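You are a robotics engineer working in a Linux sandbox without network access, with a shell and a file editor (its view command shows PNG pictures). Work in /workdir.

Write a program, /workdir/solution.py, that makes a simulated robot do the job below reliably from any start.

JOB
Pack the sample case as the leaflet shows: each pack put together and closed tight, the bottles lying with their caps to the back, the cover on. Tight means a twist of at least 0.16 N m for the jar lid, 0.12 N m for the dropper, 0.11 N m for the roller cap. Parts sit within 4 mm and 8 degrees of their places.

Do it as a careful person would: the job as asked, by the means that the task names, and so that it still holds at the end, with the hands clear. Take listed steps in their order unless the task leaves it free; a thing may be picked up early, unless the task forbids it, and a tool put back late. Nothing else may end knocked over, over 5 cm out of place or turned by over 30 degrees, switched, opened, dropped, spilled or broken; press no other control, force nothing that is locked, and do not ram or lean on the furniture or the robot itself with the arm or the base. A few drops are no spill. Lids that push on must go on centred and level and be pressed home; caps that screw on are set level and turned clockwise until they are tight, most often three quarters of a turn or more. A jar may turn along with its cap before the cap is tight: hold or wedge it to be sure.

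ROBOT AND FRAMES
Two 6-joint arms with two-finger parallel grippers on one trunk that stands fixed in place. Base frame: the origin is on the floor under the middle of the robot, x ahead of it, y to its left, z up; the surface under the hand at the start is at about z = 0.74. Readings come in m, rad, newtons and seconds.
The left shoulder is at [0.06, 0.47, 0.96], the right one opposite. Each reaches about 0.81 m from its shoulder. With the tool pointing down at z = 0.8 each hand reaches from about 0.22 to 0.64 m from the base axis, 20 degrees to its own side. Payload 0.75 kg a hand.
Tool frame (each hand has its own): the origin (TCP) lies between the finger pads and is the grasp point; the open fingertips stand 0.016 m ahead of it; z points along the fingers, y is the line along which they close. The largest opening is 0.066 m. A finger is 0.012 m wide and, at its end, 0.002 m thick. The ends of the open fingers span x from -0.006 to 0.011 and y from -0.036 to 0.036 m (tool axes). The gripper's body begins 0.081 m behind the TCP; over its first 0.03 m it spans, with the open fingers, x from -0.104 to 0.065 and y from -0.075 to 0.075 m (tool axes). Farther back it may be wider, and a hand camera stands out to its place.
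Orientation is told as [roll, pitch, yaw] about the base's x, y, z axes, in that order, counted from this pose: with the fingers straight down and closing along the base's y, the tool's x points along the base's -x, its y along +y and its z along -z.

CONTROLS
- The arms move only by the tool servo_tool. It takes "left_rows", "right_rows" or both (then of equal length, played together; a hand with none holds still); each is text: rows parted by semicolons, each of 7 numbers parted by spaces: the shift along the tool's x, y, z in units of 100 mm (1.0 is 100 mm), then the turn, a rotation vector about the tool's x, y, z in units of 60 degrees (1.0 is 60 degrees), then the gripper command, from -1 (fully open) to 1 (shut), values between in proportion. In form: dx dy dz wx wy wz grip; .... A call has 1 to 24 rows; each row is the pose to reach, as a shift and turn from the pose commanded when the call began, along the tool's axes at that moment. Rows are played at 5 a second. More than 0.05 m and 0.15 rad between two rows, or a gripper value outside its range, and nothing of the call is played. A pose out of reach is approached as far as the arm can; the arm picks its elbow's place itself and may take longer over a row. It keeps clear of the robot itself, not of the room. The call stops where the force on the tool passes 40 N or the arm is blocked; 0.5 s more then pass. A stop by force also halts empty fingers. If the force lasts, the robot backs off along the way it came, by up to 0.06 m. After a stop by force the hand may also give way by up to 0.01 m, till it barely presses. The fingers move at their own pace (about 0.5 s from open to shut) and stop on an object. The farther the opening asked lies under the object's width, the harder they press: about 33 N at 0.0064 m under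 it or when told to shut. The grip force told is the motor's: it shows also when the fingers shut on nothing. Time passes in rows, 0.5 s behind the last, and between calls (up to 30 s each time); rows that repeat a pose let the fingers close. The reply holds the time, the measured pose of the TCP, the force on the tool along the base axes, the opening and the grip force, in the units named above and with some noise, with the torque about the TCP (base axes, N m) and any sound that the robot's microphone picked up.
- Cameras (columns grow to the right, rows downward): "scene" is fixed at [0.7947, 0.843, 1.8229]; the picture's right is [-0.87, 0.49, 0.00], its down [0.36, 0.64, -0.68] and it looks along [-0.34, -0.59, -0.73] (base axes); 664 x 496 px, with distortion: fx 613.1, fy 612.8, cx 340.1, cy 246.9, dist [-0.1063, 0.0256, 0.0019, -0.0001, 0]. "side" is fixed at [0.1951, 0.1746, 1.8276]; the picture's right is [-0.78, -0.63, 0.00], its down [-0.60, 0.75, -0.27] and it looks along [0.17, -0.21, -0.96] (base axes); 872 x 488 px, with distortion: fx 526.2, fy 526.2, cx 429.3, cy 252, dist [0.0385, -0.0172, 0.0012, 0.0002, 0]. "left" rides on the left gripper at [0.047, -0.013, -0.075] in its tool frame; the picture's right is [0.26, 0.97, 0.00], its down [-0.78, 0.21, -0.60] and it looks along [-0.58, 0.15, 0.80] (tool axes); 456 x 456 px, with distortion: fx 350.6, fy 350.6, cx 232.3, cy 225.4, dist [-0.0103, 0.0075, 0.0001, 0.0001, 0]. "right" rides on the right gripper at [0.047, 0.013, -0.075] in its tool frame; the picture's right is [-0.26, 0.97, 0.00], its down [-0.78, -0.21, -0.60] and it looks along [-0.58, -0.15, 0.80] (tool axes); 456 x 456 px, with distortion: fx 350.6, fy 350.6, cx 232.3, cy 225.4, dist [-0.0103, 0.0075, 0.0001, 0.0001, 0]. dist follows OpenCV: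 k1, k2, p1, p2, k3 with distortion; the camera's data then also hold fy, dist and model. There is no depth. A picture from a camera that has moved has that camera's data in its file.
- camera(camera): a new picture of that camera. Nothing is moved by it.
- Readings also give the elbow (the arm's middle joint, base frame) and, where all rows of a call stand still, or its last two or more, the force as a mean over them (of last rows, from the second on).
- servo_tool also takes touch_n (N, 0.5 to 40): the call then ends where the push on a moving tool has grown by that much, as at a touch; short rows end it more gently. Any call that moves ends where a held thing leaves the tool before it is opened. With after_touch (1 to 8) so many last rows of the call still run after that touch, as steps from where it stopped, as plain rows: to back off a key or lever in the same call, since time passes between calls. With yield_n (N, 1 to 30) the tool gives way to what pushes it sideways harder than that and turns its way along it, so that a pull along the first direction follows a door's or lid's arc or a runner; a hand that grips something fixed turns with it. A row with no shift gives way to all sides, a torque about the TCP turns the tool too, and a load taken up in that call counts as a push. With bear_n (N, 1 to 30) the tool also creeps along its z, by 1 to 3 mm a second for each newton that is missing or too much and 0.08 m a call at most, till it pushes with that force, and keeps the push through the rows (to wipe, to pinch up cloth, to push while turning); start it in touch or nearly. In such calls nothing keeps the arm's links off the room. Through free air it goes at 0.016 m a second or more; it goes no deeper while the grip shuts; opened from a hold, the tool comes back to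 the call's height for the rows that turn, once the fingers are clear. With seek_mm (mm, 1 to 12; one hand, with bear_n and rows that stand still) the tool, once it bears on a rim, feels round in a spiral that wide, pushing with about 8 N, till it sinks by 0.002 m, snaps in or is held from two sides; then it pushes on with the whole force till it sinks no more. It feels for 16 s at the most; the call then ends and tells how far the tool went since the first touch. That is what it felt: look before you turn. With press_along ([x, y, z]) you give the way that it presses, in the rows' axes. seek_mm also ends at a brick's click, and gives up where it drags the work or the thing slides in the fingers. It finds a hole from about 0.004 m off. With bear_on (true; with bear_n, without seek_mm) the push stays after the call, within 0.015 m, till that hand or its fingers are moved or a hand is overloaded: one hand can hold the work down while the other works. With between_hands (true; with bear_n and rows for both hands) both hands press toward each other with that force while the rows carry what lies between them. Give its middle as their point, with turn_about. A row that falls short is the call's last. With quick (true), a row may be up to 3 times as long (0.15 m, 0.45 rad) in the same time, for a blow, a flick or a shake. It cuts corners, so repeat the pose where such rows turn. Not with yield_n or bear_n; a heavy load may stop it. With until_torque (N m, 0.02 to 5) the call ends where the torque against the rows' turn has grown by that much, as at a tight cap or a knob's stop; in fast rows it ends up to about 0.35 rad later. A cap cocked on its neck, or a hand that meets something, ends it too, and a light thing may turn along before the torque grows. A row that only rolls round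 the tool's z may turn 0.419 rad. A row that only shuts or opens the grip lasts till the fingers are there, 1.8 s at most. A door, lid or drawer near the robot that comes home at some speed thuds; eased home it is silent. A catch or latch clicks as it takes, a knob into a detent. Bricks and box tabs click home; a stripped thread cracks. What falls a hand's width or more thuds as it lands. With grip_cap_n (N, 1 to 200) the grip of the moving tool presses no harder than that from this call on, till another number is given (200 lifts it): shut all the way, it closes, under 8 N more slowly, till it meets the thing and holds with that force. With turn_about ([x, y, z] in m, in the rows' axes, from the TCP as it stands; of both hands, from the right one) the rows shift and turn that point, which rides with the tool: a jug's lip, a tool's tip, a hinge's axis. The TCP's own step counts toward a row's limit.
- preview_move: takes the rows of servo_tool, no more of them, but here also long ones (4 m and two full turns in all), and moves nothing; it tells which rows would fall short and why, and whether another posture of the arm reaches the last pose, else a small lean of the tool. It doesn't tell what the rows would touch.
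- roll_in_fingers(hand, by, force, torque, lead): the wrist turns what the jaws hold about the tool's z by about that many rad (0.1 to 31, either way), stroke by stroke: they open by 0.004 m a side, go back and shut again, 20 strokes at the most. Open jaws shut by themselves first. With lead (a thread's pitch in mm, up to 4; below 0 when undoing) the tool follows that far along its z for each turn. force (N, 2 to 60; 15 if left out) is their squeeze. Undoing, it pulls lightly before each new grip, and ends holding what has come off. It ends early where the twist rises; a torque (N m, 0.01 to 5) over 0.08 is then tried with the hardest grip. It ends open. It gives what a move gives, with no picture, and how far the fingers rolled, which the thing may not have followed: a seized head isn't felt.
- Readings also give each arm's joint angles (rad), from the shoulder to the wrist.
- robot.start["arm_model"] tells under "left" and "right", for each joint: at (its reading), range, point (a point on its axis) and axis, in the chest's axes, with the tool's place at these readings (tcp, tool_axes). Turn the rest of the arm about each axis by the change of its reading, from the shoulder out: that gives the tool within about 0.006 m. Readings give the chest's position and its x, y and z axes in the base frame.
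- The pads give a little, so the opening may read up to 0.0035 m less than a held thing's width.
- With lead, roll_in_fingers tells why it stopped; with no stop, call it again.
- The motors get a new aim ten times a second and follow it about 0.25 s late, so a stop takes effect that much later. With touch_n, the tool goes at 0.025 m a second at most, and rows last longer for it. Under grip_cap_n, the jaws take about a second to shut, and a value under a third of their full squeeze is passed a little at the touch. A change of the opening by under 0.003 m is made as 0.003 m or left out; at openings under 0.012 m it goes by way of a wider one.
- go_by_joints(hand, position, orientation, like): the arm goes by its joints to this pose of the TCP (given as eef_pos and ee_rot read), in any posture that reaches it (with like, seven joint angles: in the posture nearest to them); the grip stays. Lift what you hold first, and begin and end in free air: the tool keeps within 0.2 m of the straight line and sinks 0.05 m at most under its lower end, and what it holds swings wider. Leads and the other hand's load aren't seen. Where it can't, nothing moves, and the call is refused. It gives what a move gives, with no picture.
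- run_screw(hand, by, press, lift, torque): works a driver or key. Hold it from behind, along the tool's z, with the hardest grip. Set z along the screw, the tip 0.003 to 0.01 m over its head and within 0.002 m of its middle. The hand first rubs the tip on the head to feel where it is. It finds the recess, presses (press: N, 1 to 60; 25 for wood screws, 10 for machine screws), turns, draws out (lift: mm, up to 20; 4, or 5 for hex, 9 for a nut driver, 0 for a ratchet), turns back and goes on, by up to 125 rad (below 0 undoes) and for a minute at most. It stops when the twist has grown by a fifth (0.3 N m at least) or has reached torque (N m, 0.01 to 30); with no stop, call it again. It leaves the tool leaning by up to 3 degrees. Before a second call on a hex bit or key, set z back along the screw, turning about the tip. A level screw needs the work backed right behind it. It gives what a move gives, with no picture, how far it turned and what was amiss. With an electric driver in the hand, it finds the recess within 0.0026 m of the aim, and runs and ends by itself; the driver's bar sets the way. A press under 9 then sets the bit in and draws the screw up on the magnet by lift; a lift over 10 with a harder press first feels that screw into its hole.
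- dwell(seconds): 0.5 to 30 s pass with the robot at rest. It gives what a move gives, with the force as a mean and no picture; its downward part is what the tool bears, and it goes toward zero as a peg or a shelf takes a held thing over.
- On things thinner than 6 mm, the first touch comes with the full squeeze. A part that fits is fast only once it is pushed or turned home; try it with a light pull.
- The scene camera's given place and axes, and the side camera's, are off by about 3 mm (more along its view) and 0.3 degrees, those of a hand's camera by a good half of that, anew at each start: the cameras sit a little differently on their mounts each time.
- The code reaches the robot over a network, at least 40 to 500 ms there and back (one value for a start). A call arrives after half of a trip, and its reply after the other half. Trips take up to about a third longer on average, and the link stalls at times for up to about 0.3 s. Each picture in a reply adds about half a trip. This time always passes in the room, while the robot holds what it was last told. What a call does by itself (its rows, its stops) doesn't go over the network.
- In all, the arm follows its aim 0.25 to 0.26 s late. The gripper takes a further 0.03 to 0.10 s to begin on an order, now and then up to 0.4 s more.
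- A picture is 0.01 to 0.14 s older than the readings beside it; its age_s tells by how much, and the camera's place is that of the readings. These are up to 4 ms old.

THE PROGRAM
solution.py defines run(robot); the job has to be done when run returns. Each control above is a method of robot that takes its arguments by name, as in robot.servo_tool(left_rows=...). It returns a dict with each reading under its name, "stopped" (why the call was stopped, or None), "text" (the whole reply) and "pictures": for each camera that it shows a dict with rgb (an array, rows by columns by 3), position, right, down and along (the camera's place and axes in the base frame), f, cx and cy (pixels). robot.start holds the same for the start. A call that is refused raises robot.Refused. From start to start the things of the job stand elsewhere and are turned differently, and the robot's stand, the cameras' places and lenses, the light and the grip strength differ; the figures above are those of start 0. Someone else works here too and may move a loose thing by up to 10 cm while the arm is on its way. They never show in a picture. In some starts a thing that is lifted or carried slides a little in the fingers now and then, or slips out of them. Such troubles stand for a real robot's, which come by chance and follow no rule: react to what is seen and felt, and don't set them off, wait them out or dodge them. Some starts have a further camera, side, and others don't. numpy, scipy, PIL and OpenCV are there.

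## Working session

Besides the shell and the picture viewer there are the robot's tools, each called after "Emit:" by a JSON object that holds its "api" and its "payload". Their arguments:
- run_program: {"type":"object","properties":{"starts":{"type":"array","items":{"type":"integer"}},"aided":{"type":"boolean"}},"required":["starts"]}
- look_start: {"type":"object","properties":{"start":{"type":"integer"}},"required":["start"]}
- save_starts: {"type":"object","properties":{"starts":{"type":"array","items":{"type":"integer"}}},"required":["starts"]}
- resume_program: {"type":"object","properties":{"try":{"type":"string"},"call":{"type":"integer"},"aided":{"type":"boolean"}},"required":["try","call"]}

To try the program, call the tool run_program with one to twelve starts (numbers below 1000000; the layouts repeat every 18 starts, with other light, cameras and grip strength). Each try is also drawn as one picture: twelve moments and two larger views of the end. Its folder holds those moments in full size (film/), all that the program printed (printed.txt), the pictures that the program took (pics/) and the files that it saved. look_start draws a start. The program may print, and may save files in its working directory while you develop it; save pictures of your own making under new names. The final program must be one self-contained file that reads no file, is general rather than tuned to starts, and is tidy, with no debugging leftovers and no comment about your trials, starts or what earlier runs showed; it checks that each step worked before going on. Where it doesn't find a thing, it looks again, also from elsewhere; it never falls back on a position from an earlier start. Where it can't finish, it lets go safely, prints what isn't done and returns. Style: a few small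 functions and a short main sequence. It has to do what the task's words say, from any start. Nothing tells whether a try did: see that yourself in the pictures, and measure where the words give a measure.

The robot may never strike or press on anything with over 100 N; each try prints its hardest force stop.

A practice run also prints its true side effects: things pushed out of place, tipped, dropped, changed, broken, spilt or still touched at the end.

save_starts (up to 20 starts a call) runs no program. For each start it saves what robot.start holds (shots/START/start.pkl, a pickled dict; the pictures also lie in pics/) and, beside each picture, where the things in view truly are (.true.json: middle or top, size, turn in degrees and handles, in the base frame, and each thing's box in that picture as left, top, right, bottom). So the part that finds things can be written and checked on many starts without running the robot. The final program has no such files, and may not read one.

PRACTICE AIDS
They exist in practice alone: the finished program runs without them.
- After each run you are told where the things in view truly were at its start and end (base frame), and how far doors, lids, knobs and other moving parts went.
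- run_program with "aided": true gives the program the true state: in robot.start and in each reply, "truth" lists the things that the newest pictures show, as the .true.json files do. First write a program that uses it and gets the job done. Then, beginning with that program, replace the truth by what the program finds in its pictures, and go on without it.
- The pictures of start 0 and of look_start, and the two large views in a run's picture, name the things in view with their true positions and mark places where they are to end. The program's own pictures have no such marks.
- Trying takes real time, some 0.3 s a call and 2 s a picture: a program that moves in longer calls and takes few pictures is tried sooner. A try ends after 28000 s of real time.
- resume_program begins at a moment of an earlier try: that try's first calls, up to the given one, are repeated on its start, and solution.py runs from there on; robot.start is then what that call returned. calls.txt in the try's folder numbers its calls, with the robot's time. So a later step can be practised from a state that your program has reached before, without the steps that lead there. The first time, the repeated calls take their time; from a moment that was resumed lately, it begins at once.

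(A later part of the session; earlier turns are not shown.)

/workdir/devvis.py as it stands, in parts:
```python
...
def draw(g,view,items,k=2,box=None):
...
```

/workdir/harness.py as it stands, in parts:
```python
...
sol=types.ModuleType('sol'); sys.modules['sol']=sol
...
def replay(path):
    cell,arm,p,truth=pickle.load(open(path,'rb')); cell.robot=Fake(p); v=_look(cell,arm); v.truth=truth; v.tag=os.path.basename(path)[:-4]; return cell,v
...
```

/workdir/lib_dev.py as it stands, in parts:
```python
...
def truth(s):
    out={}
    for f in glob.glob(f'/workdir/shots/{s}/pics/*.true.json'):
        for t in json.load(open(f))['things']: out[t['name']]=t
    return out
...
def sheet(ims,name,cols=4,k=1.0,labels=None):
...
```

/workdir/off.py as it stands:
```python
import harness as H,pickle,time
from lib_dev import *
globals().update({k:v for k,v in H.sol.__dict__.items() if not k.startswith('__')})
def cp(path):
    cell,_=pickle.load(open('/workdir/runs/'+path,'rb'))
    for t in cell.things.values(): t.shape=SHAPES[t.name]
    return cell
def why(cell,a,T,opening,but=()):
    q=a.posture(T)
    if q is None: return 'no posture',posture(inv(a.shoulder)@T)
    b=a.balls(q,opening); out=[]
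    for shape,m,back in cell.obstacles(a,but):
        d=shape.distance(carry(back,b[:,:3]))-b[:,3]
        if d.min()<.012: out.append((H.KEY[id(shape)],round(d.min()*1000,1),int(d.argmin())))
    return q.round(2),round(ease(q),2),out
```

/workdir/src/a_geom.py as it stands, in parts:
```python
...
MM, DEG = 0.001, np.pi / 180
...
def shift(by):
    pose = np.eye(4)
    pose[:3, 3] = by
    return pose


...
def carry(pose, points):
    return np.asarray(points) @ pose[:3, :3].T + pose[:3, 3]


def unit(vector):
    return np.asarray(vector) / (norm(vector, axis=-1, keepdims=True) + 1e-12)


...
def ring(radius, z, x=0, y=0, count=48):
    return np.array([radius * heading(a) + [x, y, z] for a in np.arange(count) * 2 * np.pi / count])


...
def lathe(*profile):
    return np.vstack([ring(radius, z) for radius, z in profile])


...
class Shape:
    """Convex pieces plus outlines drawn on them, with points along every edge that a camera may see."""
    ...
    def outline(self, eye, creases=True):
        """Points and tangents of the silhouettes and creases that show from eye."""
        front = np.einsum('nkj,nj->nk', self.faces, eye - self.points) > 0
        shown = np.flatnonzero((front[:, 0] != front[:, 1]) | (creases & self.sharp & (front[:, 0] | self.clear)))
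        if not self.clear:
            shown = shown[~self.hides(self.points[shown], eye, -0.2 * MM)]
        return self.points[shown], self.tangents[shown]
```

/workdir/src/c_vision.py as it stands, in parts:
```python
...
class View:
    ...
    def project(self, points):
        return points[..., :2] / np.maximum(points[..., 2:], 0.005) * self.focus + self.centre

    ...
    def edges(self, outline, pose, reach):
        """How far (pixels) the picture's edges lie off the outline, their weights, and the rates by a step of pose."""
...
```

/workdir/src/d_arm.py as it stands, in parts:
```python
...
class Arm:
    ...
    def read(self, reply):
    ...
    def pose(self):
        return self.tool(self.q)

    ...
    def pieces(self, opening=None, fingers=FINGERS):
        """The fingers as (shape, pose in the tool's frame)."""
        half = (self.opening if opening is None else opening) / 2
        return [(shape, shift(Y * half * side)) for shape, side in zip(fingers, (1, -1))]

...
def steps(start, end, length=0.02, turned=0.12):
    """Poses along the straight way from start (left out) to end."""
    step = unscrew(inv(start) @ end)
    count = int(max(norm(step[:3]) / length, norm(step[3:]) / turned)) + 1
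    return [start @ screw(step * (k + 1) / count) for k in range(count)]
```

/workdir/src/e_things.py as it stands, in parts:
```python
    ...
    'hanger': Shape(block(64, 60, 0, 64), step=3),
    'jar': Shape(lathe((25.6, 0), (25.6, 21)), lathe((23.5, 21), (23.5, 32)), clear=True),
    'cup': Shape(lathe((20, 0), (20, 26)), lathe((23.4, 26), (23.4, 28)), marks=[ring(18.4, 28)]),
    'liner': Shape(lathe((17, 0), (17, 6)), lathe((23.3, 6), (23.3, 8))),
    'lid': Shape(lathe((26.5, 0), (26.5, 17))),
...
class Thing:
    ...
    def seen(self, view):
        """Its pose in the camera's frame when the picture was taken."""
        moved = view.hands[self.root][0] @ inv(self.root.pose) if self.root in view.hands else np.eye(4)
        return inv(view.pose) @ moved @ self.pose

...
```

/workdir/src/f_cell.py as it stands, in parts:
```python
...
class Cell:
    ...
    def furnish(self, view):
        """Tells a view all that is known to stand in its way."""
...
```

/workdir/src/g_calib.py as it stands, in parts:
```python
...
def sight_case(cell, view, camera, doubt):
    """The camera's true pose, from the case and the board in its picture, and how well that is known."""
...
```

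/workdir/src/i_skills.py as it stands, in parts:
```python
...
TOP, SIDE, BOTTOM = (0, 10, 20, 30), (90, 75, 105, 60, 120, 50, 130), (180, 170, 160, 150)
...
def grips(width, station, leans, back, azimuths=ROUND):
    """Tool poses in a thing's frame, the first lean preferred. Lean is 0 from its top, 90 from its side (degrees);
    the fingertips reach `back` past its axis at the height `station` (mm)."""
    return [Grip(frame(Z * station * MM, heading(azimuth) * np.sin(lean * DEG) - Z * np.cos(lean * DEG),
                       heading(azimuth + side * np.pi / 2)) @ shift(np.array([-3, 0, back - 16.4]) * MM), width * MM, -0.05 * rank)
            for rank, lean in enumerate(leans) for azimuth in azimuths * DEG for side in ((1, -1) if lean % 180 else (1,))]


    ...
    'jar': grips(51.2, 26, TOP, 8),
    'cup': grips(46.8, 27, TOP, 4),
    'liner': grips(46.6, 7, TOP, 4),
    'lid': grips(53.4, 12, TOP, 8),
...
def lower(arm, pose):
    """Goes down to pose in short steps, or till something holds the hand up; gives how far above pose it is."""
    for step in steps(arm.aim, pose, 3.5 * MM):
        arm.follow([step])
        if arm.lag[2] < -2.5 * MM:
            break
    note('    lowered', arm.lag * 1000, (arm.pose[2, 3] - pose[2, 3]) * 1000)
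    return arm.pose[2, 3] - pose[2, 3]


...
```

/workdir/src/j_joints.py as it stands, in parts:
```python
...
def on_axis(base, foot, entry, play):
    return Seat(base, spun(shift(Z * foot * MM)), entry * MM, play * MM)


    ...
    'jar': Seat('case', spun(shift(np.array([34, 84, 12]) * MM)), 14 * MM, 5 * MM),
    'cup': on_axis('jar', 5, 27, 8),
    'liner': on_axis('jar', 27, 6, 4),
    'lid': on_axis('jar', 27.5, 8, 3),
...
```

View /workdir/view/a.png

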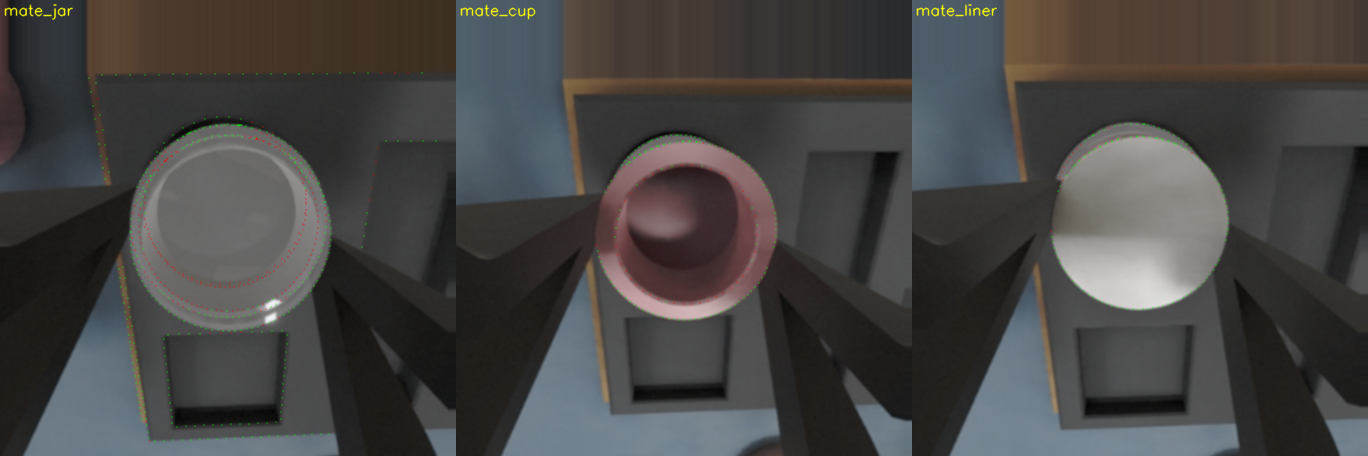

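```bash
cd /workdir && cat runs/009_start9/log.txt | cut -d' ' -f4- | cut -c1-170 | tail -48; cat t12.py | head -60; python3 -c "
from lib_dev import *
for k,t in truth(9).items(): print(k,t['size'])"
```

```text
pocket [481.0, 104.0, 756.0]
at jar err [-0.4, 0.2, -1.1, -1.6, 4.5, 5.9] open 65.9 F [2.6, 1.1, 4.5] T [-0.15, 0.17, -0.12]
shut err [-0.5, 0.2, -0.7, -4.3, 3.8, 2.9] open 50.9 F [2.5, 2.3, 7.3] T [-0.08, -0.03, -0.05]
lifted err [-0.0, -0.4, 1.4, 2.7, 3.4, 2.0] open 50.9 F [-1.2, 0.5, -7.6] T [0.1, -0.21, 0.12]
  TRUE jar [296.0, 413.0, 814.0] -32.0 0  
  TRUE jar [481.0, 105.0, 795.0] 30.0 0  
over err [-0.1, 0.3, 0.2, -1.3, 3.2, 5.0] open 50.9 F [7.0, -7.0, -3.2] T [0.25, 0.22, -0.03]
z16 err [-0.6, 0.7, -1.3, -1.6, 1.1, -1.3] open 50.9 F [1.6, -2.1, 2.4] T [0.14, 0.23, 0.05]
z12 err [-0.8, 0.5, -1.9, -1.0, -2.6, -2.3] open 50.9 F [1.9, -2.4, 2.7] T [0.15, 0.2, -0.02]
z8 err [-0.6, 0.5, -1.7, -0.9, -1.1, -2.3] open 50.9 F [0.4, 0.0, 3.8] T [0.16, 0.24, 0.0]
z4 err [-1.1, 0.4, -2.2, -0.7, -2.4, -2.3] open 50.9 F [0.2, -1.1, 4.8] T [0.13, 0.27, -0.04]
z0 err [-3.6, 0.9, -4.9, -0.9, -8.4, -1.5] open 50.9 F [-0.7, -2.3, 7.9] T [0.19, 0.26, 0.0]
z-4 err [-5.5, 1.0, -7.7, -0.7, -12.0, -2.4] open 50.9 F [-4.6, 3.3, 11.7] T [0.25, 0.31, -0.02]
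  TRUE jar [482.0, 104.0, 777.0] 30.0 0  
  TRUE jar [482.0, 104.0, 778.0] 30.0 0  
at cup err [1.2, 0.2, 0.9, 1.3, 6.8, 0.1] open 65.8 F [-7.7, 3.4, 3.3] T [0.2, 0.24, 0.02]
shut err [-0.7, 1.0, 0.9, -2.0, -3.2, 3.3] open 46.2 F [-1.0, 0.6, 3.0] T [0.1, 0.23, -0.02]
lifted err [-0.6, 1.0, 3.9, -0.1, 5.5, -5.5] open 46.2 F [0.9, -0.7, -5.3] T [-0.15, -0.21, 0.04]
  TRUE cup [515.0, 192.0, 813.0] 49.0 0  
  TRUE cup [483.0, 104.0, 810.0] 40.0 0  
z8 err [-2.4, -1.7, -3.2, 3.7, -4.3, 4.1] open 46.1 F [-1.6, 1.2, 8.4] T [0.2, 0.26, -0.03]
z4 err [-3.0, -2.2, -3.4, 4.3, -7.4, 4.5] open 45.3 F [-0.5, -0.4, 8.5] T [0.3, 0.24, 0.07]
z2 err [-4.1, -2.1, -4.6, 4.3, -10.7, 3.9] open 45.3 F [-2.3, 1.4, 9.9] T [0.39, 0.19, 0.06]
z0 err [-5.2, -1.9, -5.9, 4.5, -13.2, 3.6] open 45.1 F [-2.0, 0.9, 10.6] T [0.38, 0.2, 0.1]
z-2 err [-6.3, -1.8, -7.4, 4.3, -15.9, 3.7] open 45.1 F [-4.2, 2.9, 13.3] T [0.44, 0.21, 0.15]
  TRUE cup [483.0, 104.0, 790.0] 45.0 4  
  TRUE cup [482.0, 104.0, 781.0] 41.0 0  
  TRUE jar [482.0, 104.0, 778.0] 28.0 0  
at liner err [-3.3, -1.9, -2.3, 9.8, -7.5, -6.6] open 65.9 F [-3.4, 6.3, 3.9] T [0.17, -0.08, 0.07]
shut err [-3.5, -3.0, -1.7, 10.4, -8.3, -10.2] open 45.6 F [-1.8, 5.1, 2.7] T [-0.12, 0.11, 0.01]
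lifted err [-1.0, -0.2, -1.2, 2.9, -4.0, -8.0] open 45.4 F [0.7, 0.4, -5.6] T [-0.24, -0.03, -0.16]
  TRUE liner [288.0, 138.0, 803.0] -57.0 0  
  TRUE liner [481.0, 101.0, 801.0] -87.0 1  
z8 err [-0.6, 0.3, -1.5, -2.4, 0.1, -0.6] open 45.4 F [0.6, -0.5, 2.5] T [0.12, 0.08, -0.03]
z4 err [-1.5, 0.3, -2.7, -1.8, -1.1, -0.4] open 45.4 F [1.1, -1.1, 3.2] T [0.28, 0.22, -0.03]
z2 err [-2.8, 0.3, -3.8, -1.2, -5.3, -0.2] open 45.4 F [1.1, -1.6, 5.7] T [0.23, 0.21, 0.01]
z0 err [-3.7, 0.5, -5.1, -1.4, -7.1, -0.3] open 45.4 F [-0.4, 0.1, 5.9] T [0.17, 0.25, 0.01]
z-2 err [-4.9, 0.7, -6.4, -1.0, -11.1, -1.1] open 45.4 F [-0.6, 0.9, 8.6] T [0.22, 0.24, -0.06]
  TRUE liner [483.0, 100.0, 798.0] -87.0 3  
  TRUE liner [482.0, 104.0, 793.0] -89.0 0  
  TRUE jar [482.0, 104.0, 778.0] 28.0 0  
CHECKPOINT liner 161
from t11 import *
S=shots_of('005_start0'); X_=pickle.load(open('cal005.pkl','rb')); T0=truth(0)
B={
'cream jar':(lambda s:Shape(lathe((s['R'],0),(s['R'],s['h'])),lathe((s['r'],s['h']),(s['r'],32)),marks=[ring(s['ri'],32),ring(s['rb'],s['zb'])],clear=True),dict(R=25.3,h=21,r=23.3,ri=21,rb=20.5,zb=3)),
'jar liner':(lambda s:Shape(lathe((s['R'],s['h']),(s['R'],s['H']))),dict(R=23,h=5.5,H=8)),
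'jar lid':(lambda s:Shape(lathe((s['R'],0),(s['R'],s['H']))),dict(R=26.5,H=17)),
'inner cup':(lambda s:Shape(lathe((s['r'],0),(s['r'],s['h'])),lathe((s['R'],s['h']),(s['R'],s['H'])),marks=[ring(s['ri'],s['H'])]),dict(r=20,h=25,R=23,H=28,ri=17.5)),
'powder compact':(lambda s:Shape(block(s['w'],s['w'],0,s['H']),marks=[ring(s['a'],s['H']),ring(s['b'],s['H'])]),dict(w=46,H=18,a=10.5,b=12.5)),
'roller insert':(lambda s:Shape(lathe((s['r0'],0),(s['r'],s['h'])),lathe((s['R'],s['h']),(s['R'],s['H'])),step=1),dict(r0=5,r=5.3,h=8,R=7.4,H=16)),
'roller cap':(lambda s:Shape(lathe((s['R'],0),(s['R'],s['H']))),dict(R=10,H=27)),
'dropper bottle':(lambda s:Shape(lathe((s['R'],0),(s['R'],s['h']),(s['r'],s['h2'])),lathe((s['r'],s['h2']),(s['r'],s['H'])),marks=[ring(s['ri'],s['H'])]),dict(R=16,h=54,h2=62,r=9,H=76,ri=6)),
'roller bottle':(lambda s:Shape(lathe((s['R'],0),(s['R'],s['h'])),lathe((s['r'],s['h']),(s['r'],s['H'])),marks=[ring(s['ri'],s['H'])]),dict(R=10,h=52,r=7.5,H=63,ri=5.5)),
'perfume bottle':(lambda s:Shape(block(s['l'],s['w'],0,s['h']),lathe((s['R'],s['h']),(s['R'],s['h2'])),lathe((s['r'],s['h2']),(s['r'],s['H']))),dict(l=40,w=24,h=60,R=9,h2=72,r=6,H=82)),
'perfume cap':(lambda s:Shape(lathe((s['R'],0),(s['R'],s['H']))),dict(R=11.5,H=27)),
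'dropper':(lambda s:Shape(lathe((s['R'],52),(s['R'],s['h'])),lathe((s['r'],s['h']),(s['r'],s['H']-s['r']),(s['r']*.87,s['H']-s['r']*.5),(s['r']*.5,s['H']-s['r']*.13),(0.5,s['H']))),dict(R=11.5,h=68,r=6.5,H=94)),
'case cover':(lambda s:Shape(block(s['l'],s['w'],0,s['h']),lathe((s['R'],s['h']),(s['R'],s['H'])),clear=True,step=4),dict(l=248,w=152,h=56,R=11,H=74)),
}
ims=[]
for name in (sys.argv[1:] or B):
    build,s=B[name]; keys=list(s); t=T0[name]; V=[mk(a) for a in S if a['what']==name]; h=V[0].h; C=[inv(cam(h,v,X_[h])) for v in V]
    W=shift(t['centre'])@turn(Z*t['yaw']*DEG)@turn(Y*t['tilt']*DEG)@shift([0,0,-t['size'][2]/2]); sh=build(s)
    if t['tilt']: 
        G=[shift(t['centre'])@turn(Z*a)@turn(Y*90*DEG)@shift([0,0,-t['size'][2]/2]) for a in np.arange(0,360,10)*DEG]
        W=max(G,key=lambda W:sum(v.agreement(v.outline(sh,c@W),(c@W)[None],1.5)[0] for v,c in zip(V,C)))
    E=[np.zeros(2) for v in V]; n=len(keys)
    for it in range(8):
        sh,D,tree=shape_rates(build,s,keys); H=np.diag(np.r_[np.ones(n)*.3,1e4,1e4,1e6 if not t['tilt'] else 1e4,[1e6 if not t['tilt'] else 10]*2,10,[1/.002**2]*(2*len(V))]); gr=np.zeros(len(H)); gr[n+6:]=-np.concatenate(E)/.002**2
        for i,(v,c) in enumerate(zip(V,C)):
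            T=turn([*E[i],0])@c@W; o=v.outline(sh,T); r,w,J=v.edges(o,T,[6,5,4,3,3,2,2,2][it]); A=np.zeros((len(r),len(H)))
            A[:,:n]=np.einsum('nj,njk->nk',J[:,:3],D[tree.query(o[0])[1]]); A[:,n:n+6]=J
            A[:,n+6+2*i:][:,:2]=J@np.array([small_step(T,turn(e*1e-5)@T) for e in (X,Y)]).T/1e-5
            H+=A.T@(A*w[:,None]); gr+=A.T@(w*r)
        d=np.linalg.solve(H,gr); W=W@screw(d[n:n+6]); E=[e+d[n+6+2*i:][:2] for i,e in enumerate(E)]
        for k,x in zip(keys,d): s[k]+=x
    print(name,{k:round(float(v),1) for k,v in s.items()},np.sqrt(np.diag(inv(H)))[:n].round(1),((carry(W,[0,0,t['size'][2]/2])-t['centre'])*1000).round(1),W[:3,2].round(2),(np.std(E)*1000).round(1))
    sh=build(s); o=np.argsort([abs(unit(carry(c@W,sh.middle))@(c@W)[:3,2]) for c in C])
    for i in o[:2]:
        T=turn([*E[i],0])@C[i]@W; m=carry(T,sh.middle); hh=sh.radius*1.15/m[2]*350; k=150/hh
        ims.append(draw(g,V[i],[(sh,T)],k,(*V[i].project(m),hh)))
sheet(ims,'a',6)
cream jar [0.051, 0.051, 0.032]
inner cup [0.046, 0.046, 0.028]
jar liner [0.046, 0.046, 0.008]
dropper bottle [0.032, 0.032, 0.076]
roller bottle [0.02, 0.02, 0.063]
perfume bottle [0.04, 0.024, 0.082]
powder compact [0.046, 0.046, 0.018]
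case cover [0.248, 0.152, 0.074]
jar lid [0.053, 0.053, 0.017]
dropper [0.023, 0.023, 0.094]
roller insert [0.015, 0.015, 0.02]
roller cap [0.02, 0.02, 0.027]
perfume cap [0.023, 0.023, 0.027]
dropper hanger [0.06, 0.064, 0.064]
kitting board [0.88, 0.32, 0.01]
sample case [0.254, 0.158, 0.026]
```

```bash
cd /workdir && ls runs/027_start9/looks runs/007_start9 && cat > t17.py <<'E'
from off import *
for f in sorted(glob.glob('runs/027_start9/looks/*.pkl')):
    cell,v=H.replay(f); cell['case'].put(shift([.447,.02,.75])); cell.furnish(v)
    cam,W,m=sight_case(cell,v,v.pose,0.01)
    if m>.3: print(v.tag,round(m,2),'true-believed (base mm)',((cam[:3,3]-v.pose[:3,3])*1000).round(1),'at tips',((carry(cam@inv(v.arm.mount),[0,0,.016])-carry(v.pose@inv(v.arm.mount),[0,0,.016]))*1000).round(1),(np.sqrt(np.diag(inv(W.T@W)))*1000).round(1),v.pose[:3,3].round(3),v.q.round(2))
print((cell.left.errors*1000).round(1)); print((cell.right.errors*1000).round(1))
E
python3 t17.py; grep calibrated runs/007_start*/log.txt | cut -c1-420
```

```text
runs/007_start9:
calls.txt
cp_cal.pkl
film
film.png
log.txt
pics
printed.txt
solution.py

runs/027_start9/looks:
0071.pkl
0078.pkl
0084.pkl
0088.pkl
0102.pkl
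0109.pkl
0113.pkl
0119.pkl
0201.pkl
0208.pkl
0213.pkl
0217.pkl
0084 0.53 true-believed (base mm) [0.1 0.1 0.3] at tips [0.2 0.1 0.3] [0.7 0.5 0.4 2.  3.3 2. ] [0.507 0.108 0.915] [-0.74  0.72 -0.33  0.08  1.02  2.59]
0088 0.55 true-believed (base mm) [ 1.   0.9 -0.8] at tips [ 0.3  0.4 -0.6] [0.9 0.8 0.5 4.8 5.3 3. ] [0.506 0.108 0.892] [-0.74  0.76 -0.31  0.09  0.96  2.57]
0102 0.59 true-believed (base mm) [ 0.4  0.4 -1.1] at tips [ 0.   0.2 -1. ] [0.7 0.8 0.6 3.6 3.  2.2] [0.527 0.21  0.916] [-0.61  0.66 -0.21  0.14  1.03  2.1 ]
0109 0.56 true-believed (base mm) [-0.7  1.2 -0. ] at tips [-0.4  0.8 -0. ] [1.3 1.2 0.6 5.2 7.  3.3] [0.533 0.213 0.905] [-0.6   0.69 -0.24  0.14  1.03  2.11]
0113 0.65 true-believed (base mm) [-0.1 -0.1  0.1] at tips [-0.2  0.1  0.1] [0.7 0.6 0.4 2.1 3.2 2. ] [0.506 0.109 0.926] [-0.74  0.7  -0.31  0.09  1.01  2.57]
0119 0.66 true-believed (base mm) [ 0.1  0.2 -0. ] at tips [ 0.1  0.2 -0. ] [0.9 0.5 0.5 2.1 4.5 2.4] [0.506 0.11  0.916] [-0.74  0.72 -0.31  0.09  0.99  2.56]
0201 0.71 true-believed (base mm) [10.4  4.9  0.8] at tips [3.7 0.5 0.2] [ 3.7  2.   0.6  8.  22.7  4.3] [0.268 0.148 0.894] [-0.96  0.55  0.08 -0.01  1.13  0.04]
0208 0.78 true-believed (base mm) [17.5  4.7  3.3] at tips [ 6.2 -0.7  2.3] [ 4.9  3.7  0.9 16.5 31.3  7.6] [0.265 0.155 0.887] [-0.96  0.55  0.12 -0.01  1.1   0.04]
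0213 0.66 true-believed (base mm) [-2.1 -0.2  0.1] at tips [-1.9 -0.   0.1] [0.7 0.6 0.4 2.1 3.2 2. ] [0.505 0.11  0.93 ] [-0.75  0.69 -0.3   0.1   1.01  2.56]
0217 0.66 true-believed (base mm) [-0.3  1.2 -0.8] at tips [-1.   0.6 -0.6] [0.9 0.8 0.5 4.4 5.1 2.7] [0.51  0.108 0.898] [-0.74  0.76 -0.32  0.09  0.97  2.56]
[-6.8 -4.4 -3.7 25.9 -4.8 26.4 -1.5 -0.8  0.1  2.6  3.9 -3.   0.1  1.3  2.  -3.   0.8  0.7]
[-0.9 -6.7 -0.2 12.1 21.9 11.5  5.3 -2.6 -0.5 -2.2  2.5 -0.4  0.5 -0.6 -3.   0.9  2.3 -0. ]
runs/007_start0/log.txt:[33 42s cpu6] calibrated left [2.3, -3.9, 2.2, -7.7, -2.0, 15.3, 0.3, 0.0, -0.1, -0.5, -0.4, 1.0, -0.0, 0.3, 1.8, -2.1, 1.4, -0.7] [np.float64(0.77), np.float64(0.74), np.float64(0.75), np.float64(0.76), np.float64(0.71), np.float64(0.69), np.float64(0.75), np.float64(0.76)] [0.5, 0.9, 0.9, 1.0, 1.1, 1.0, 0.6, 1.2, 1.0]
runs/007_start4/log.txt:[33 50s cpu6] calibrated left [9.9, -2.0, -1.9, -43.4, 5.8, 43.0, 0.1, 2.2, 0.5, -1.1, 0.2, 4.3, 2.5, -0.5, -0.7, 1.0, 1.4, -1.4] [np.float64(0.72), np.float64(0.68), np.float64(0.71), np.float64(0.7), np.float64(0.66), np.float64(0.62), np.float64(0.72), np.float64(0.7)] [0.8, 0.8, 1.0, 1.1, 1.5, 2.6, 0.8, 1.5, 1.0]
runs/007_start4/log.txt:[62 100s cpu12] calibrated right [1.7, -0.9, -1.2, -7.4, -41.5, -4.8, -7.4, 0.2, 0.4, 0.5, 2.3, 0.7, -0.5, -0.5, 1.1, 1.7, 1.8, 0.5] [np.float64(0.79), np.float64(0.8), np.float64(0.71), np.float64(0.72), np.float64(0.81), np.float64(0.82), np.float64(0.76), np.float64(0.77)] [1.6, 1.8, 1.3, 2.1, 1.3, 2.2, 1.0, 1.6, 1.6]
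runs/007_start9/log.txt:[33 37s cpu6] calibrated left [-6.8, -4.4, -3.7, 25.9, -4.8, 26.4, -1.5, -0.8, 0.1, 2.6, 3.9, -3.0, 0.1, 1.3, 2.0, -3.0, 0.8, 0.7] [np.float64(0.73), np.float64(0.73), np.float64(0.65), np.float64(0.64), np.float64(0.6), np.float64(0.73), np.float64(0.7), np.float64(0.69)] [1.0, 0.6, 1.5, 1.2, 1.0, 1.3, 0.5, 0.6, 0.5]
runs/007_start9/log.txt:[65 80s cpu11] calibrated right [-0.9, -6.7, -0.2, 12.1, 21.9, 11.5, 5.3, -2.6, -0.5, -2.2, 2.5, -0.4, 0.5, -0.6, -3.0, 0.9, 2.3, -0.0] [np.float64(0.68), np.float64(0.65), np.float64(0.66), np.float64(0.67), np.float64(0.72), np.float64(0.72), np.float64(0.68), np.float64(0.65)] [0.8, 1.1, 0.8, 0.6, 0.9, 0.9, 0.7, 0.7, 0.7]
```

```bash
cd /workdir && cat > t18.py <<'E'
from off import *
from devvis import draw
ims=[]
for tag,n in(('0102','cup'),('0109','cup'),('0208','liner'),('0071','jar')):
    cell,v=H.replay(f'runs/027_start9/looks/{tag}.pkl'); a=v.arm; t=cell[n]
    items=[(t.shape,t.seen(v),[t])]+[(s,inv(a.mount)@p,[(a,k),t]) for k,(s,p) in enumerate(a.pieces(None,FINGER_TIPS))]
    p=v.project(carry(t.seen(v),t.shape.middle))
    ims.append(draw(H.sol.__dict__,v,items,3,(*p,125)))
    print(n,(inv(a.pose)@t.pose)[:3,3]*1000,v.truth[n]['centre'],t.middle)
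sheet(ims,'a',2)
E
python3 t18.py
```

```text
cup [-3.0047411   0.75444327 85.43761376] [0.513, 0.192, 0.764] [0.513 0.192 0.764]
cup [-1.30723972 -0.00320281 38.17191983] [0.512, 0.195, 0.8] [0.51163075 0.19385355 0.79992644]
liner [ 1.13052341  0.00385611 17.78320265] [0.288, 0.138, 0.792] [0.28868122 0.13821986 0.79183517]
jar [-1.7432928   1.04170949 80.18406197] [0.297, 0.413, 0.766] [0.297 0.413 0.766]
```

View /workdir/view/a.png

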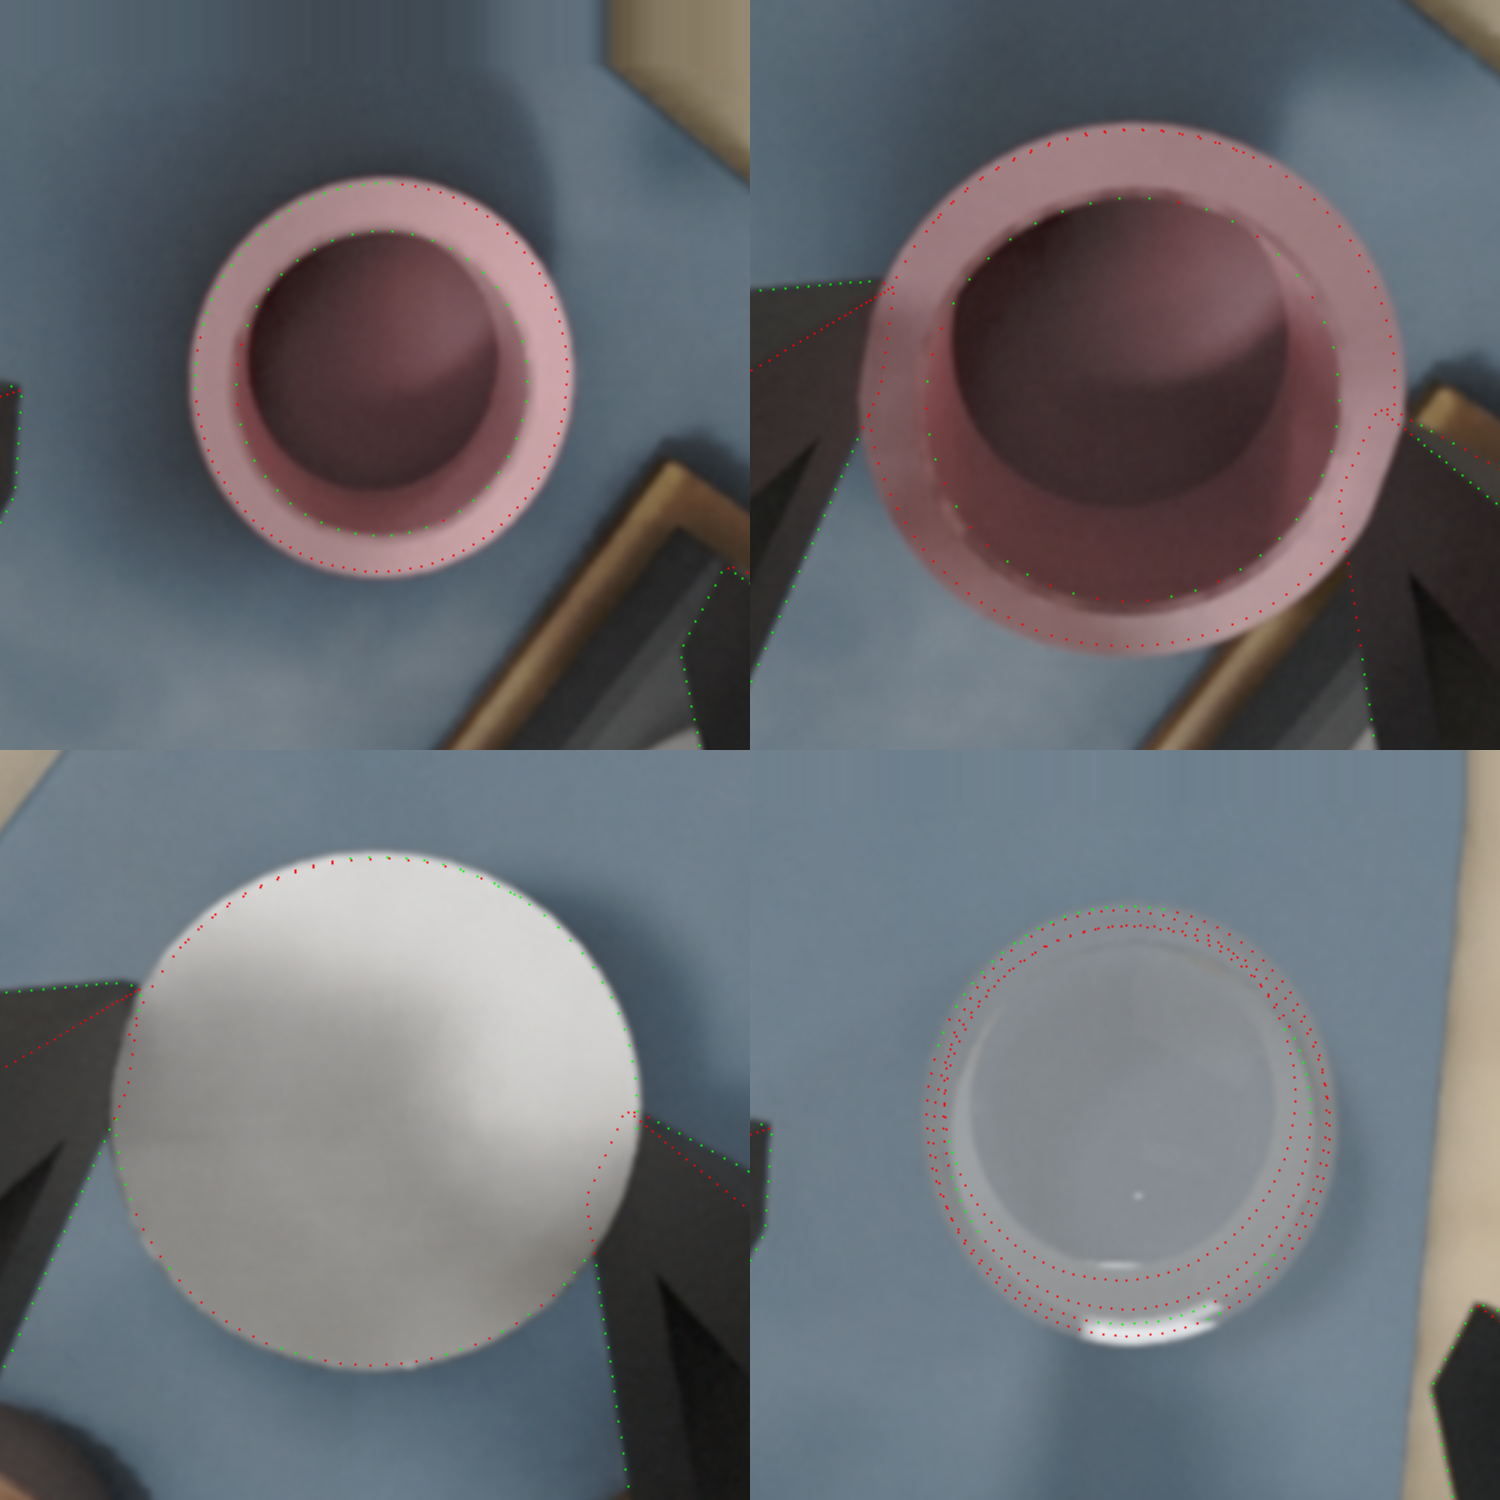

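```bash
cd /workdir && cat > t19.py <<'E'
from off import *
def radius(v,T,r,z):
    sh=Shape(lathe((r,z-.01),(r,z)),step=1)
    o=v.outline(sh,T); x=np.zeros(2); dr=0
    pts,tan=o
    for it in range(6):
        P=pts*[1+dr/r/MM,1+dr/r/MM,1]+[*x,0]
        off,w,J=v.edges((P,tan),T,4)
        A=np.c_[J[:,:2],(J[:,:2]*unit(pts[:,:2])).sum(1)]
        d=np.linalg.solve(A.T@(A*w[:,None]),A.T@(w*off)); x+=d[:2]; dr+=d[2]
    return round(r+dr*1000,2),(x*1000).round(1),round(w.mean(),2),'dist',round(T[2,3],3)
for tag,n,r,z in(('0102','cup',23.4,28),('0102','cup',18.4,28),('0201','liner',23.3,8),('0071','jar',23.5,32),('0109','cup',23.4,28),('0208','liner',23.3,8)):
    cell,v=H.replay(f'runs/027_start9/looks/{tag}.pkl'); t=cell[n]; v.blockers=[]
    print(n,radius(v,t.seen(v),r,z))
cell,v=H.replay(f'runs/027_start9/looks/0102.pkl'); t=cell['cup']; p=v.project(carry(t.seen(v),[0,0,.028])).astype(int)
print(v.rgb[p[1],p[0]-72:p[0]-42].round().astype(int).T)
print(v.focus,v.centre)
E
python3 t19.py; python3 t12.py 'inner cup' 'jar liner' 'cream jar'
```

```text
cup (np.float64(24.1), array([-0.2, -0.1]), np.float64(0.97), 'dist', np.float64(0.157))
cup (np.float64(18.55), array([-0.2,  0. ]), np.float64(0.9), 'dist', np.float64(0.157))
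liner (np.float64(23.63), array([0.1, 0. ]), np.float64(0.97), 'dist', np.float64(0.138))
jar (np.float64(24.83), array([-0.3, -0.3]), np.float64(0.54), 'dist', np.float64(0.153))
cup (np.float64(24.25), array([-0.4,  0. ]), np.float64(0.88), 'dist', np.float64(0.119))
liner (np.float64(23.73), array([ 0.1, -0.1]), np.float64(0.89), 'dist', np.float64(0.102))
[[ 30  30  30  30  30  30  31  38  61  98 125 135 136 135 134 134 135 135 136 137 133 124 113 104  95  90  88  83  70  48]
 [ 35  34  35  35  34  33  32  34  50  77  96 100 100  99  98  98  98  99  99 100  96  86  74  63  51  43  41  40  34  21]
 [ 41  40  40  39  38  38  36  38  54  80  98 103 103 102 101 100 101 101 102 101  98  88  75  64  52  45  43  42  36  23]]
[350.6 350.6] [232.3 225.4]
inner cup {'r': 18.4, 'h': 33.7, 'R': 23.8, 'H': 34.0, 'ri': 18.4} [0.  0.4 0.  0.3 0. ] [ 0.4  0.2 -5.1] [ 0. -0.  1.] 0.8
jar liner {'R': 23.6, 'h': 7.4, 'H': 7.6} [0.1 0.9 0.9] [ 0.8 -0.1  0.5] [-0.  0.  1.] 0.5
cream jar {'R': 26.3, 'h': 22.2, 'r': 23.8, 'ri': 23.7, 'rb': 21.4, 'zb': 4.9} [0.1 0.2 0.  0.1 0.1 0.3] [ 0.6 -0.1  0.7] [-0.01  0.01  1.  ] 1.6
```

View /workdir/view/a.png

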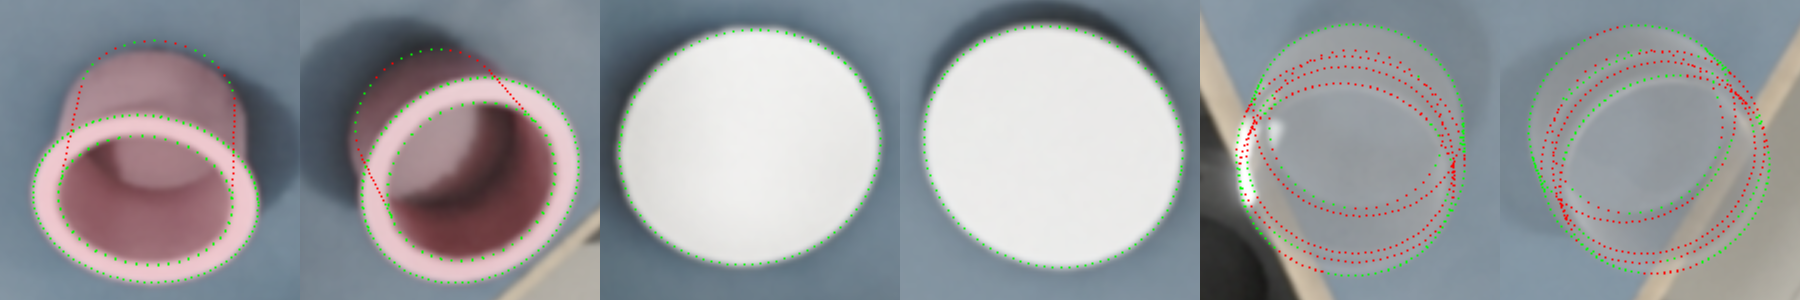

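```bash
cd /workdir && python3 - <<'E'
p='src/e_things.py'; s=open(p).read()
s=s.replace("Shape(lathe((25.6, 0), (25.6, 21)), lathe((23.5, 21), (23.5, 32)), clear=True)","Shape(lathe((26.2, 0), (26.2, 22)), lathe((23.8, 22), (23.8, 32)), marks=[ring(21.3, 32)], clear=True)")
s=s.replace("lathe((20, 0), (20, 26)), lathe((23.4, 26), (23.4, 28)), marks=[ring(18.4, 28)]","lathe((20, 0), (20.4, 27)), lathe((24, 27), (24, 28)), marks=[ring(18.5, 28)]")
s=s.replace("lathe((17, 0), (17, 6)), lathe((23.3, 6), (23.3, 8))","lathe((15, 0), (17, 6.5)), lathe((23.6, 6.5), (23.6, 8))")
open(p,'w').write(s)
p='src/a_geom.py'; s=open(p).read()
s=s.replace("(creases & self.sharp & (front[:, 0] | self.clear)))","(creases & self.sharp & front[:, 0]))")
s=s.replace('''        if not self.clear:
            shown = shown[~self''','''        shown = shown[~self''')
open(p,'w').write(s)
p='src/i_skills.py'; s=open(p).read()
s=s.replace("grips(46.8, 27, TOP, 4)","grips(46.8, 27, TOP, 3)").replace("grips(46.6, 7, TOP, 4)","grips(46.6, 7, TOP, 2.5)")
s=s.replace("steps(arm.aim, pose, 3.5 * MM)","steps(arm.aim, pose, 3 * MM)").replace("arm.lag[2] < -2.5 * MM","arm.lag[2] < -3 * MM")
open(p,'w').write(s)
p='src/j_joints.py'; s=open(p).read()
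s=s.replace("on_axis('jar', 5, 27, 8)","on_axis('jar', 5, 27, 12)").replace("on_axis('jar', 27, 6, 4)","on_axis('jar', 27, 6, 9)")
open(p,'w').write(s)
E
cat > last.sh <<'E'
#!/bin/bash
d=$(ls -d /workdir/runs/* | tail -1); cat $d/log.txt | cut -d' ' -f4- | grep -v "${2:-xxxx}" | cut -c1-${1:-190}
tail -1 $d/log.txt | cut -d' ' -f1-3
python3 - $d <<'P'
import sys,glob,os
from lib_dev import *
fs=sorted(glob.glob(sys.argv[1]+'/s_*.png'),key=os.path.getmtime)
if fs: sheet([np.array(Image.open(f)) for f in fs],'a',min(4,len(fs)),1 if len(fs)<5 else .8,[os.path.basename(f)[2:-4] for f in fs])
P
E
```

```text
(no output)
```

Emit:
{"api": "resume_program", "payload": {"try": "007_start9", "call": 67, "aided": true}}

```text
start 9: the program ran to its end; ended at 262 s after 170 calls; force stops 0; side effects: case lid is still touched; picture: runs/028_start9/film.png
truly, at the start (base frame, m): cream jar middle [0.297, 0.413, 0.766], turned -32.0 degrees; inner cup middle [0.513, 0.192, 0.764], turned 48.0 degrees; jar liner middle [0.289, 0.138, 0.754], turned -60.0 degrees; dropper bottle middle [0.392, -0.149, 0.788], turned 37.0 degrees; roller bottle middle [0.264, -0.253, 0.781], turned 116.0 degrees; perfume bottle middle [0.311, -0.074, 0.791], turned 41.0 degrees; powder compact middle [0.287, -0.409, 0.759], turned -12.0 degrees; case cover middle [0.455, 0.382, 0.787], turned 88.0 degrees; jar lid middle [0.297, 0.037, 0.758], turned 128.0 degrees; dropper middle [0.487, -0.18, 0.809], turned -90.0 degrees; roller insert middle [0.516, -0.368, 0.757], turned 38.0 degrees; roller cap middle [0.344, -0.417, 0.76], turned 4.0 degrees; perfume cap middle [0.453, -0.401, 0.763], turned 29.0 degrees; dropper hanger middle [0.487, -0.18, 0.782], turned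 -90.0 degrees; kitting board middle [0.402, 0.02, 0.745], turned -90.0 degrees; sample case middle [0.447, 0.02, 0.763], turned -90.0 degrees
truly, at the end (base frame, m): cream jar middle [0.481, 0.104, 0.778], turned 149.0 degrees; inner cup middle [0.481, 0.103, 0.781], turned 18.0 degrees; jar liner middle [0.481, 0.103, 0.793], turned 166.0 degrees; dropper bottle middle [0.392, -0.149, 0.788], turned 37.0 degrees; roller bottle middle [0.264, -0.253, 0.781], turned 116.0 degrees; perfume bottle middle [0.311, -0.074, 0.791], turned 41.0 degrees; powder compact middle [0.287, -0.409, 0.759], turned -12.0 degrees; case cover middle [0.455, 0.382, 0.787], turned 88.0 degrees; jar lid middle [0.483, 0.102, 0.81], turned 60.0 degrees; dropper middle [0.487, -0.18, 0.809], turned -90.0 degrees; roller insert middle [0.516, -0.368, 0.757], turned 38.0 degrees; roller cap middle [0.344, -0.417, 0.76], turned 4.0 degrees; perfume cap middle [0.453, -0.401, 0.763], turned 29.0 degrees; sample case middle [0.447, 0.02, 0.763], turned -90.0 degrees; kitting board middle [0.402, 0.02, 0.745], turned -90.0 degrees; sample case leaflet middle [0.724, 0.029, 0.873], turned -82.0 degrees
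```

```bash
cd /workdir && ./last.sh 330
```

```text
grasp jar left 1.913 [-0.23, 0.12, 0.74, -0.02, 0.9, 0.02]
  adjust ('jar', [0.7, 0.2, 0.0, -0.0, 0.0, 0.0], 0.31) [226]
  closed on jar 51.0 [-0.94, -0.38, 0.4]
  adjust ('jar', [0.3, -0.1, -1.9, -0.2, -0.6, -0.0], 0.39) [242]
  adjust ('jar', [-0.5, 0.1, -0.5, -0.1, -0.2, 0.0], 0.59) ('case', [-0.0, -0.0, -0.0, -0.0, -0.0, -0.0], 0.53) [238, 246]
  adjust ('jar', [0.0, 0.1, 0.2, -0.1, 0.0, 0.0], 0.62) ('case', [0.1, -0.2, -0.0, 0.0, -0.0, -0.0], 0.55) [240, 220]
    lowered [0.55, 0.33, -2.43] 2.434
  TRUE jar [480.0, 104.0, 778.0] 150.0 0  
[481.13, 103.74, 778.0]
grasp cup left 1.909 [-0.61, 0.66, -0.22, 0.14, 1.03, 2.1]
  adjust ('cup', [-0.0, -0.3, 0.0, -0.0, 0.0, 0.0], 0.89) [144]
  closed on cup 45.3 [-0.58, -0.69, 0.15]
  adjust ('cup', [0.7, -0.0, -0.7, -0.1, -0.9, -0.0], 0.78) [142]
  adjust ('cup', [-0.3, 0.3, -0.0, -0.3, 0.5, -0.0], 0.74) ('case', [-0.3, -0.1, -0.0, -0.0, -0.0, 0.2], 0.59) [144, 234, 24]
  adjust ('cup', [0.1, -0.1, -0.0, 0.1, -0.3, 0.0], 0.69) ('case', [0.0, 0.2, -0.0, -0.0, -0.0, -0.0], 0.56) [142, 227, 54]
    lowered [-0.88, 0.45, -3.54] 12.542
    lowered [-0.7, 0.47, -3.19] 10.961
  TRUE cup [481.0, 105.0, 781.0] 17.0 0  
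[480.65, 103.91, 780.99]
grasp liner left 1.913 [-0.96, 0.55, 0.08, -0.01, 1.13, 0.04]
  adjust ('liner', [0.2, 0.1, -0.0, 0.0, 0.0, 0.0], 0.97) [96]
  closed on liner 45.4 [-0.31, -1.01, 0.53]
  adjust ('liner', [-0.1, 0.0, -0.3, -0.1, -0.5, -0.0], 0.87) [98]
  adjust ('liner', [-0.5, -0.0, -0.3, -0.0, -0.4, -0.0], 0.83) ('case', [0.4, -0.1, 0.0, 0.0, -0.0, -0.0], 0.59) [98, 244, 37, 25]
  adjust ('liner', [-0.1, 0.1, 0.1, -0.1, 0.5, -0.0], 0.87) ('case', [0.3, 0.2, -0.0, -0.0, -0.0, 0.1], 0.53) [101, 194, 40, 38]
    lowered [-1.54, -1.33, -4.24] 4.237
  TRUE liner [481.0, 103.0, 793.0] 166.0 0  
[481.24, 104.08, 793.0]
grasp lid left 1.909 [-1.14, 0.74, -0.27, 0.14, 1.21, 0.97]
  adjust ('lid', [0.4, -0.6, 0.0, -0.0, 0.0, 0.0], 0.75) [96]
  closed on lid 53.0 [-0.29, -0.12, 0.49]
  adjust ('lid', [0.3, -0.0, -1.0, 0.2, -1.5, 0.0], 0.64) [122]
  adjust ('lid', [0.7, -0.2, -0.6, -0.1, 0.3, -0.0], 0.68) ('case', [-0.1, -0.1, 0.0, 0.0, -0.0, -0.1], 0.66) [122, 213, 0, 0, 0]
  adjust ('lid', [-0.3, 0.0, -0.1, -0.2, -0.1, -0.0], 0.71) ('case', [-0.4, -0.0, 0.0, 0.0, -0.0, -0.0], 0.68) [118, 169, 0, 0, 0]
    lowered [-0.79, 0.08, -4.79] 13.036
    lowered [-0.39, 1.83, -4.67] 12.921
    lowered [-1.38, 0.42, -5.12] 13.367
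    lowered [0.62, 0.44, -4.04] 12.293
    lowered [0.65, -0.55, -3.32] 11.568
    lowered [-1.42, 1.93, -5.66] 13.913
    lowered [-0.93, -0.13, -5.44] 13.695
    lowered [0.46, -0.16, -3.95] 12.199
    lowered [-2.03, 1.51, -6.07] 14.322
    lowered [-0.9, -0.51, -5.11] 10.606
    lowered [-0.5, 0.39, -5.76] 14.013
CRASH Trouble the lid did not go into its seat | mate:56 < fit_on:61 < go:9 < run:5
[237 262s cpu5]
```

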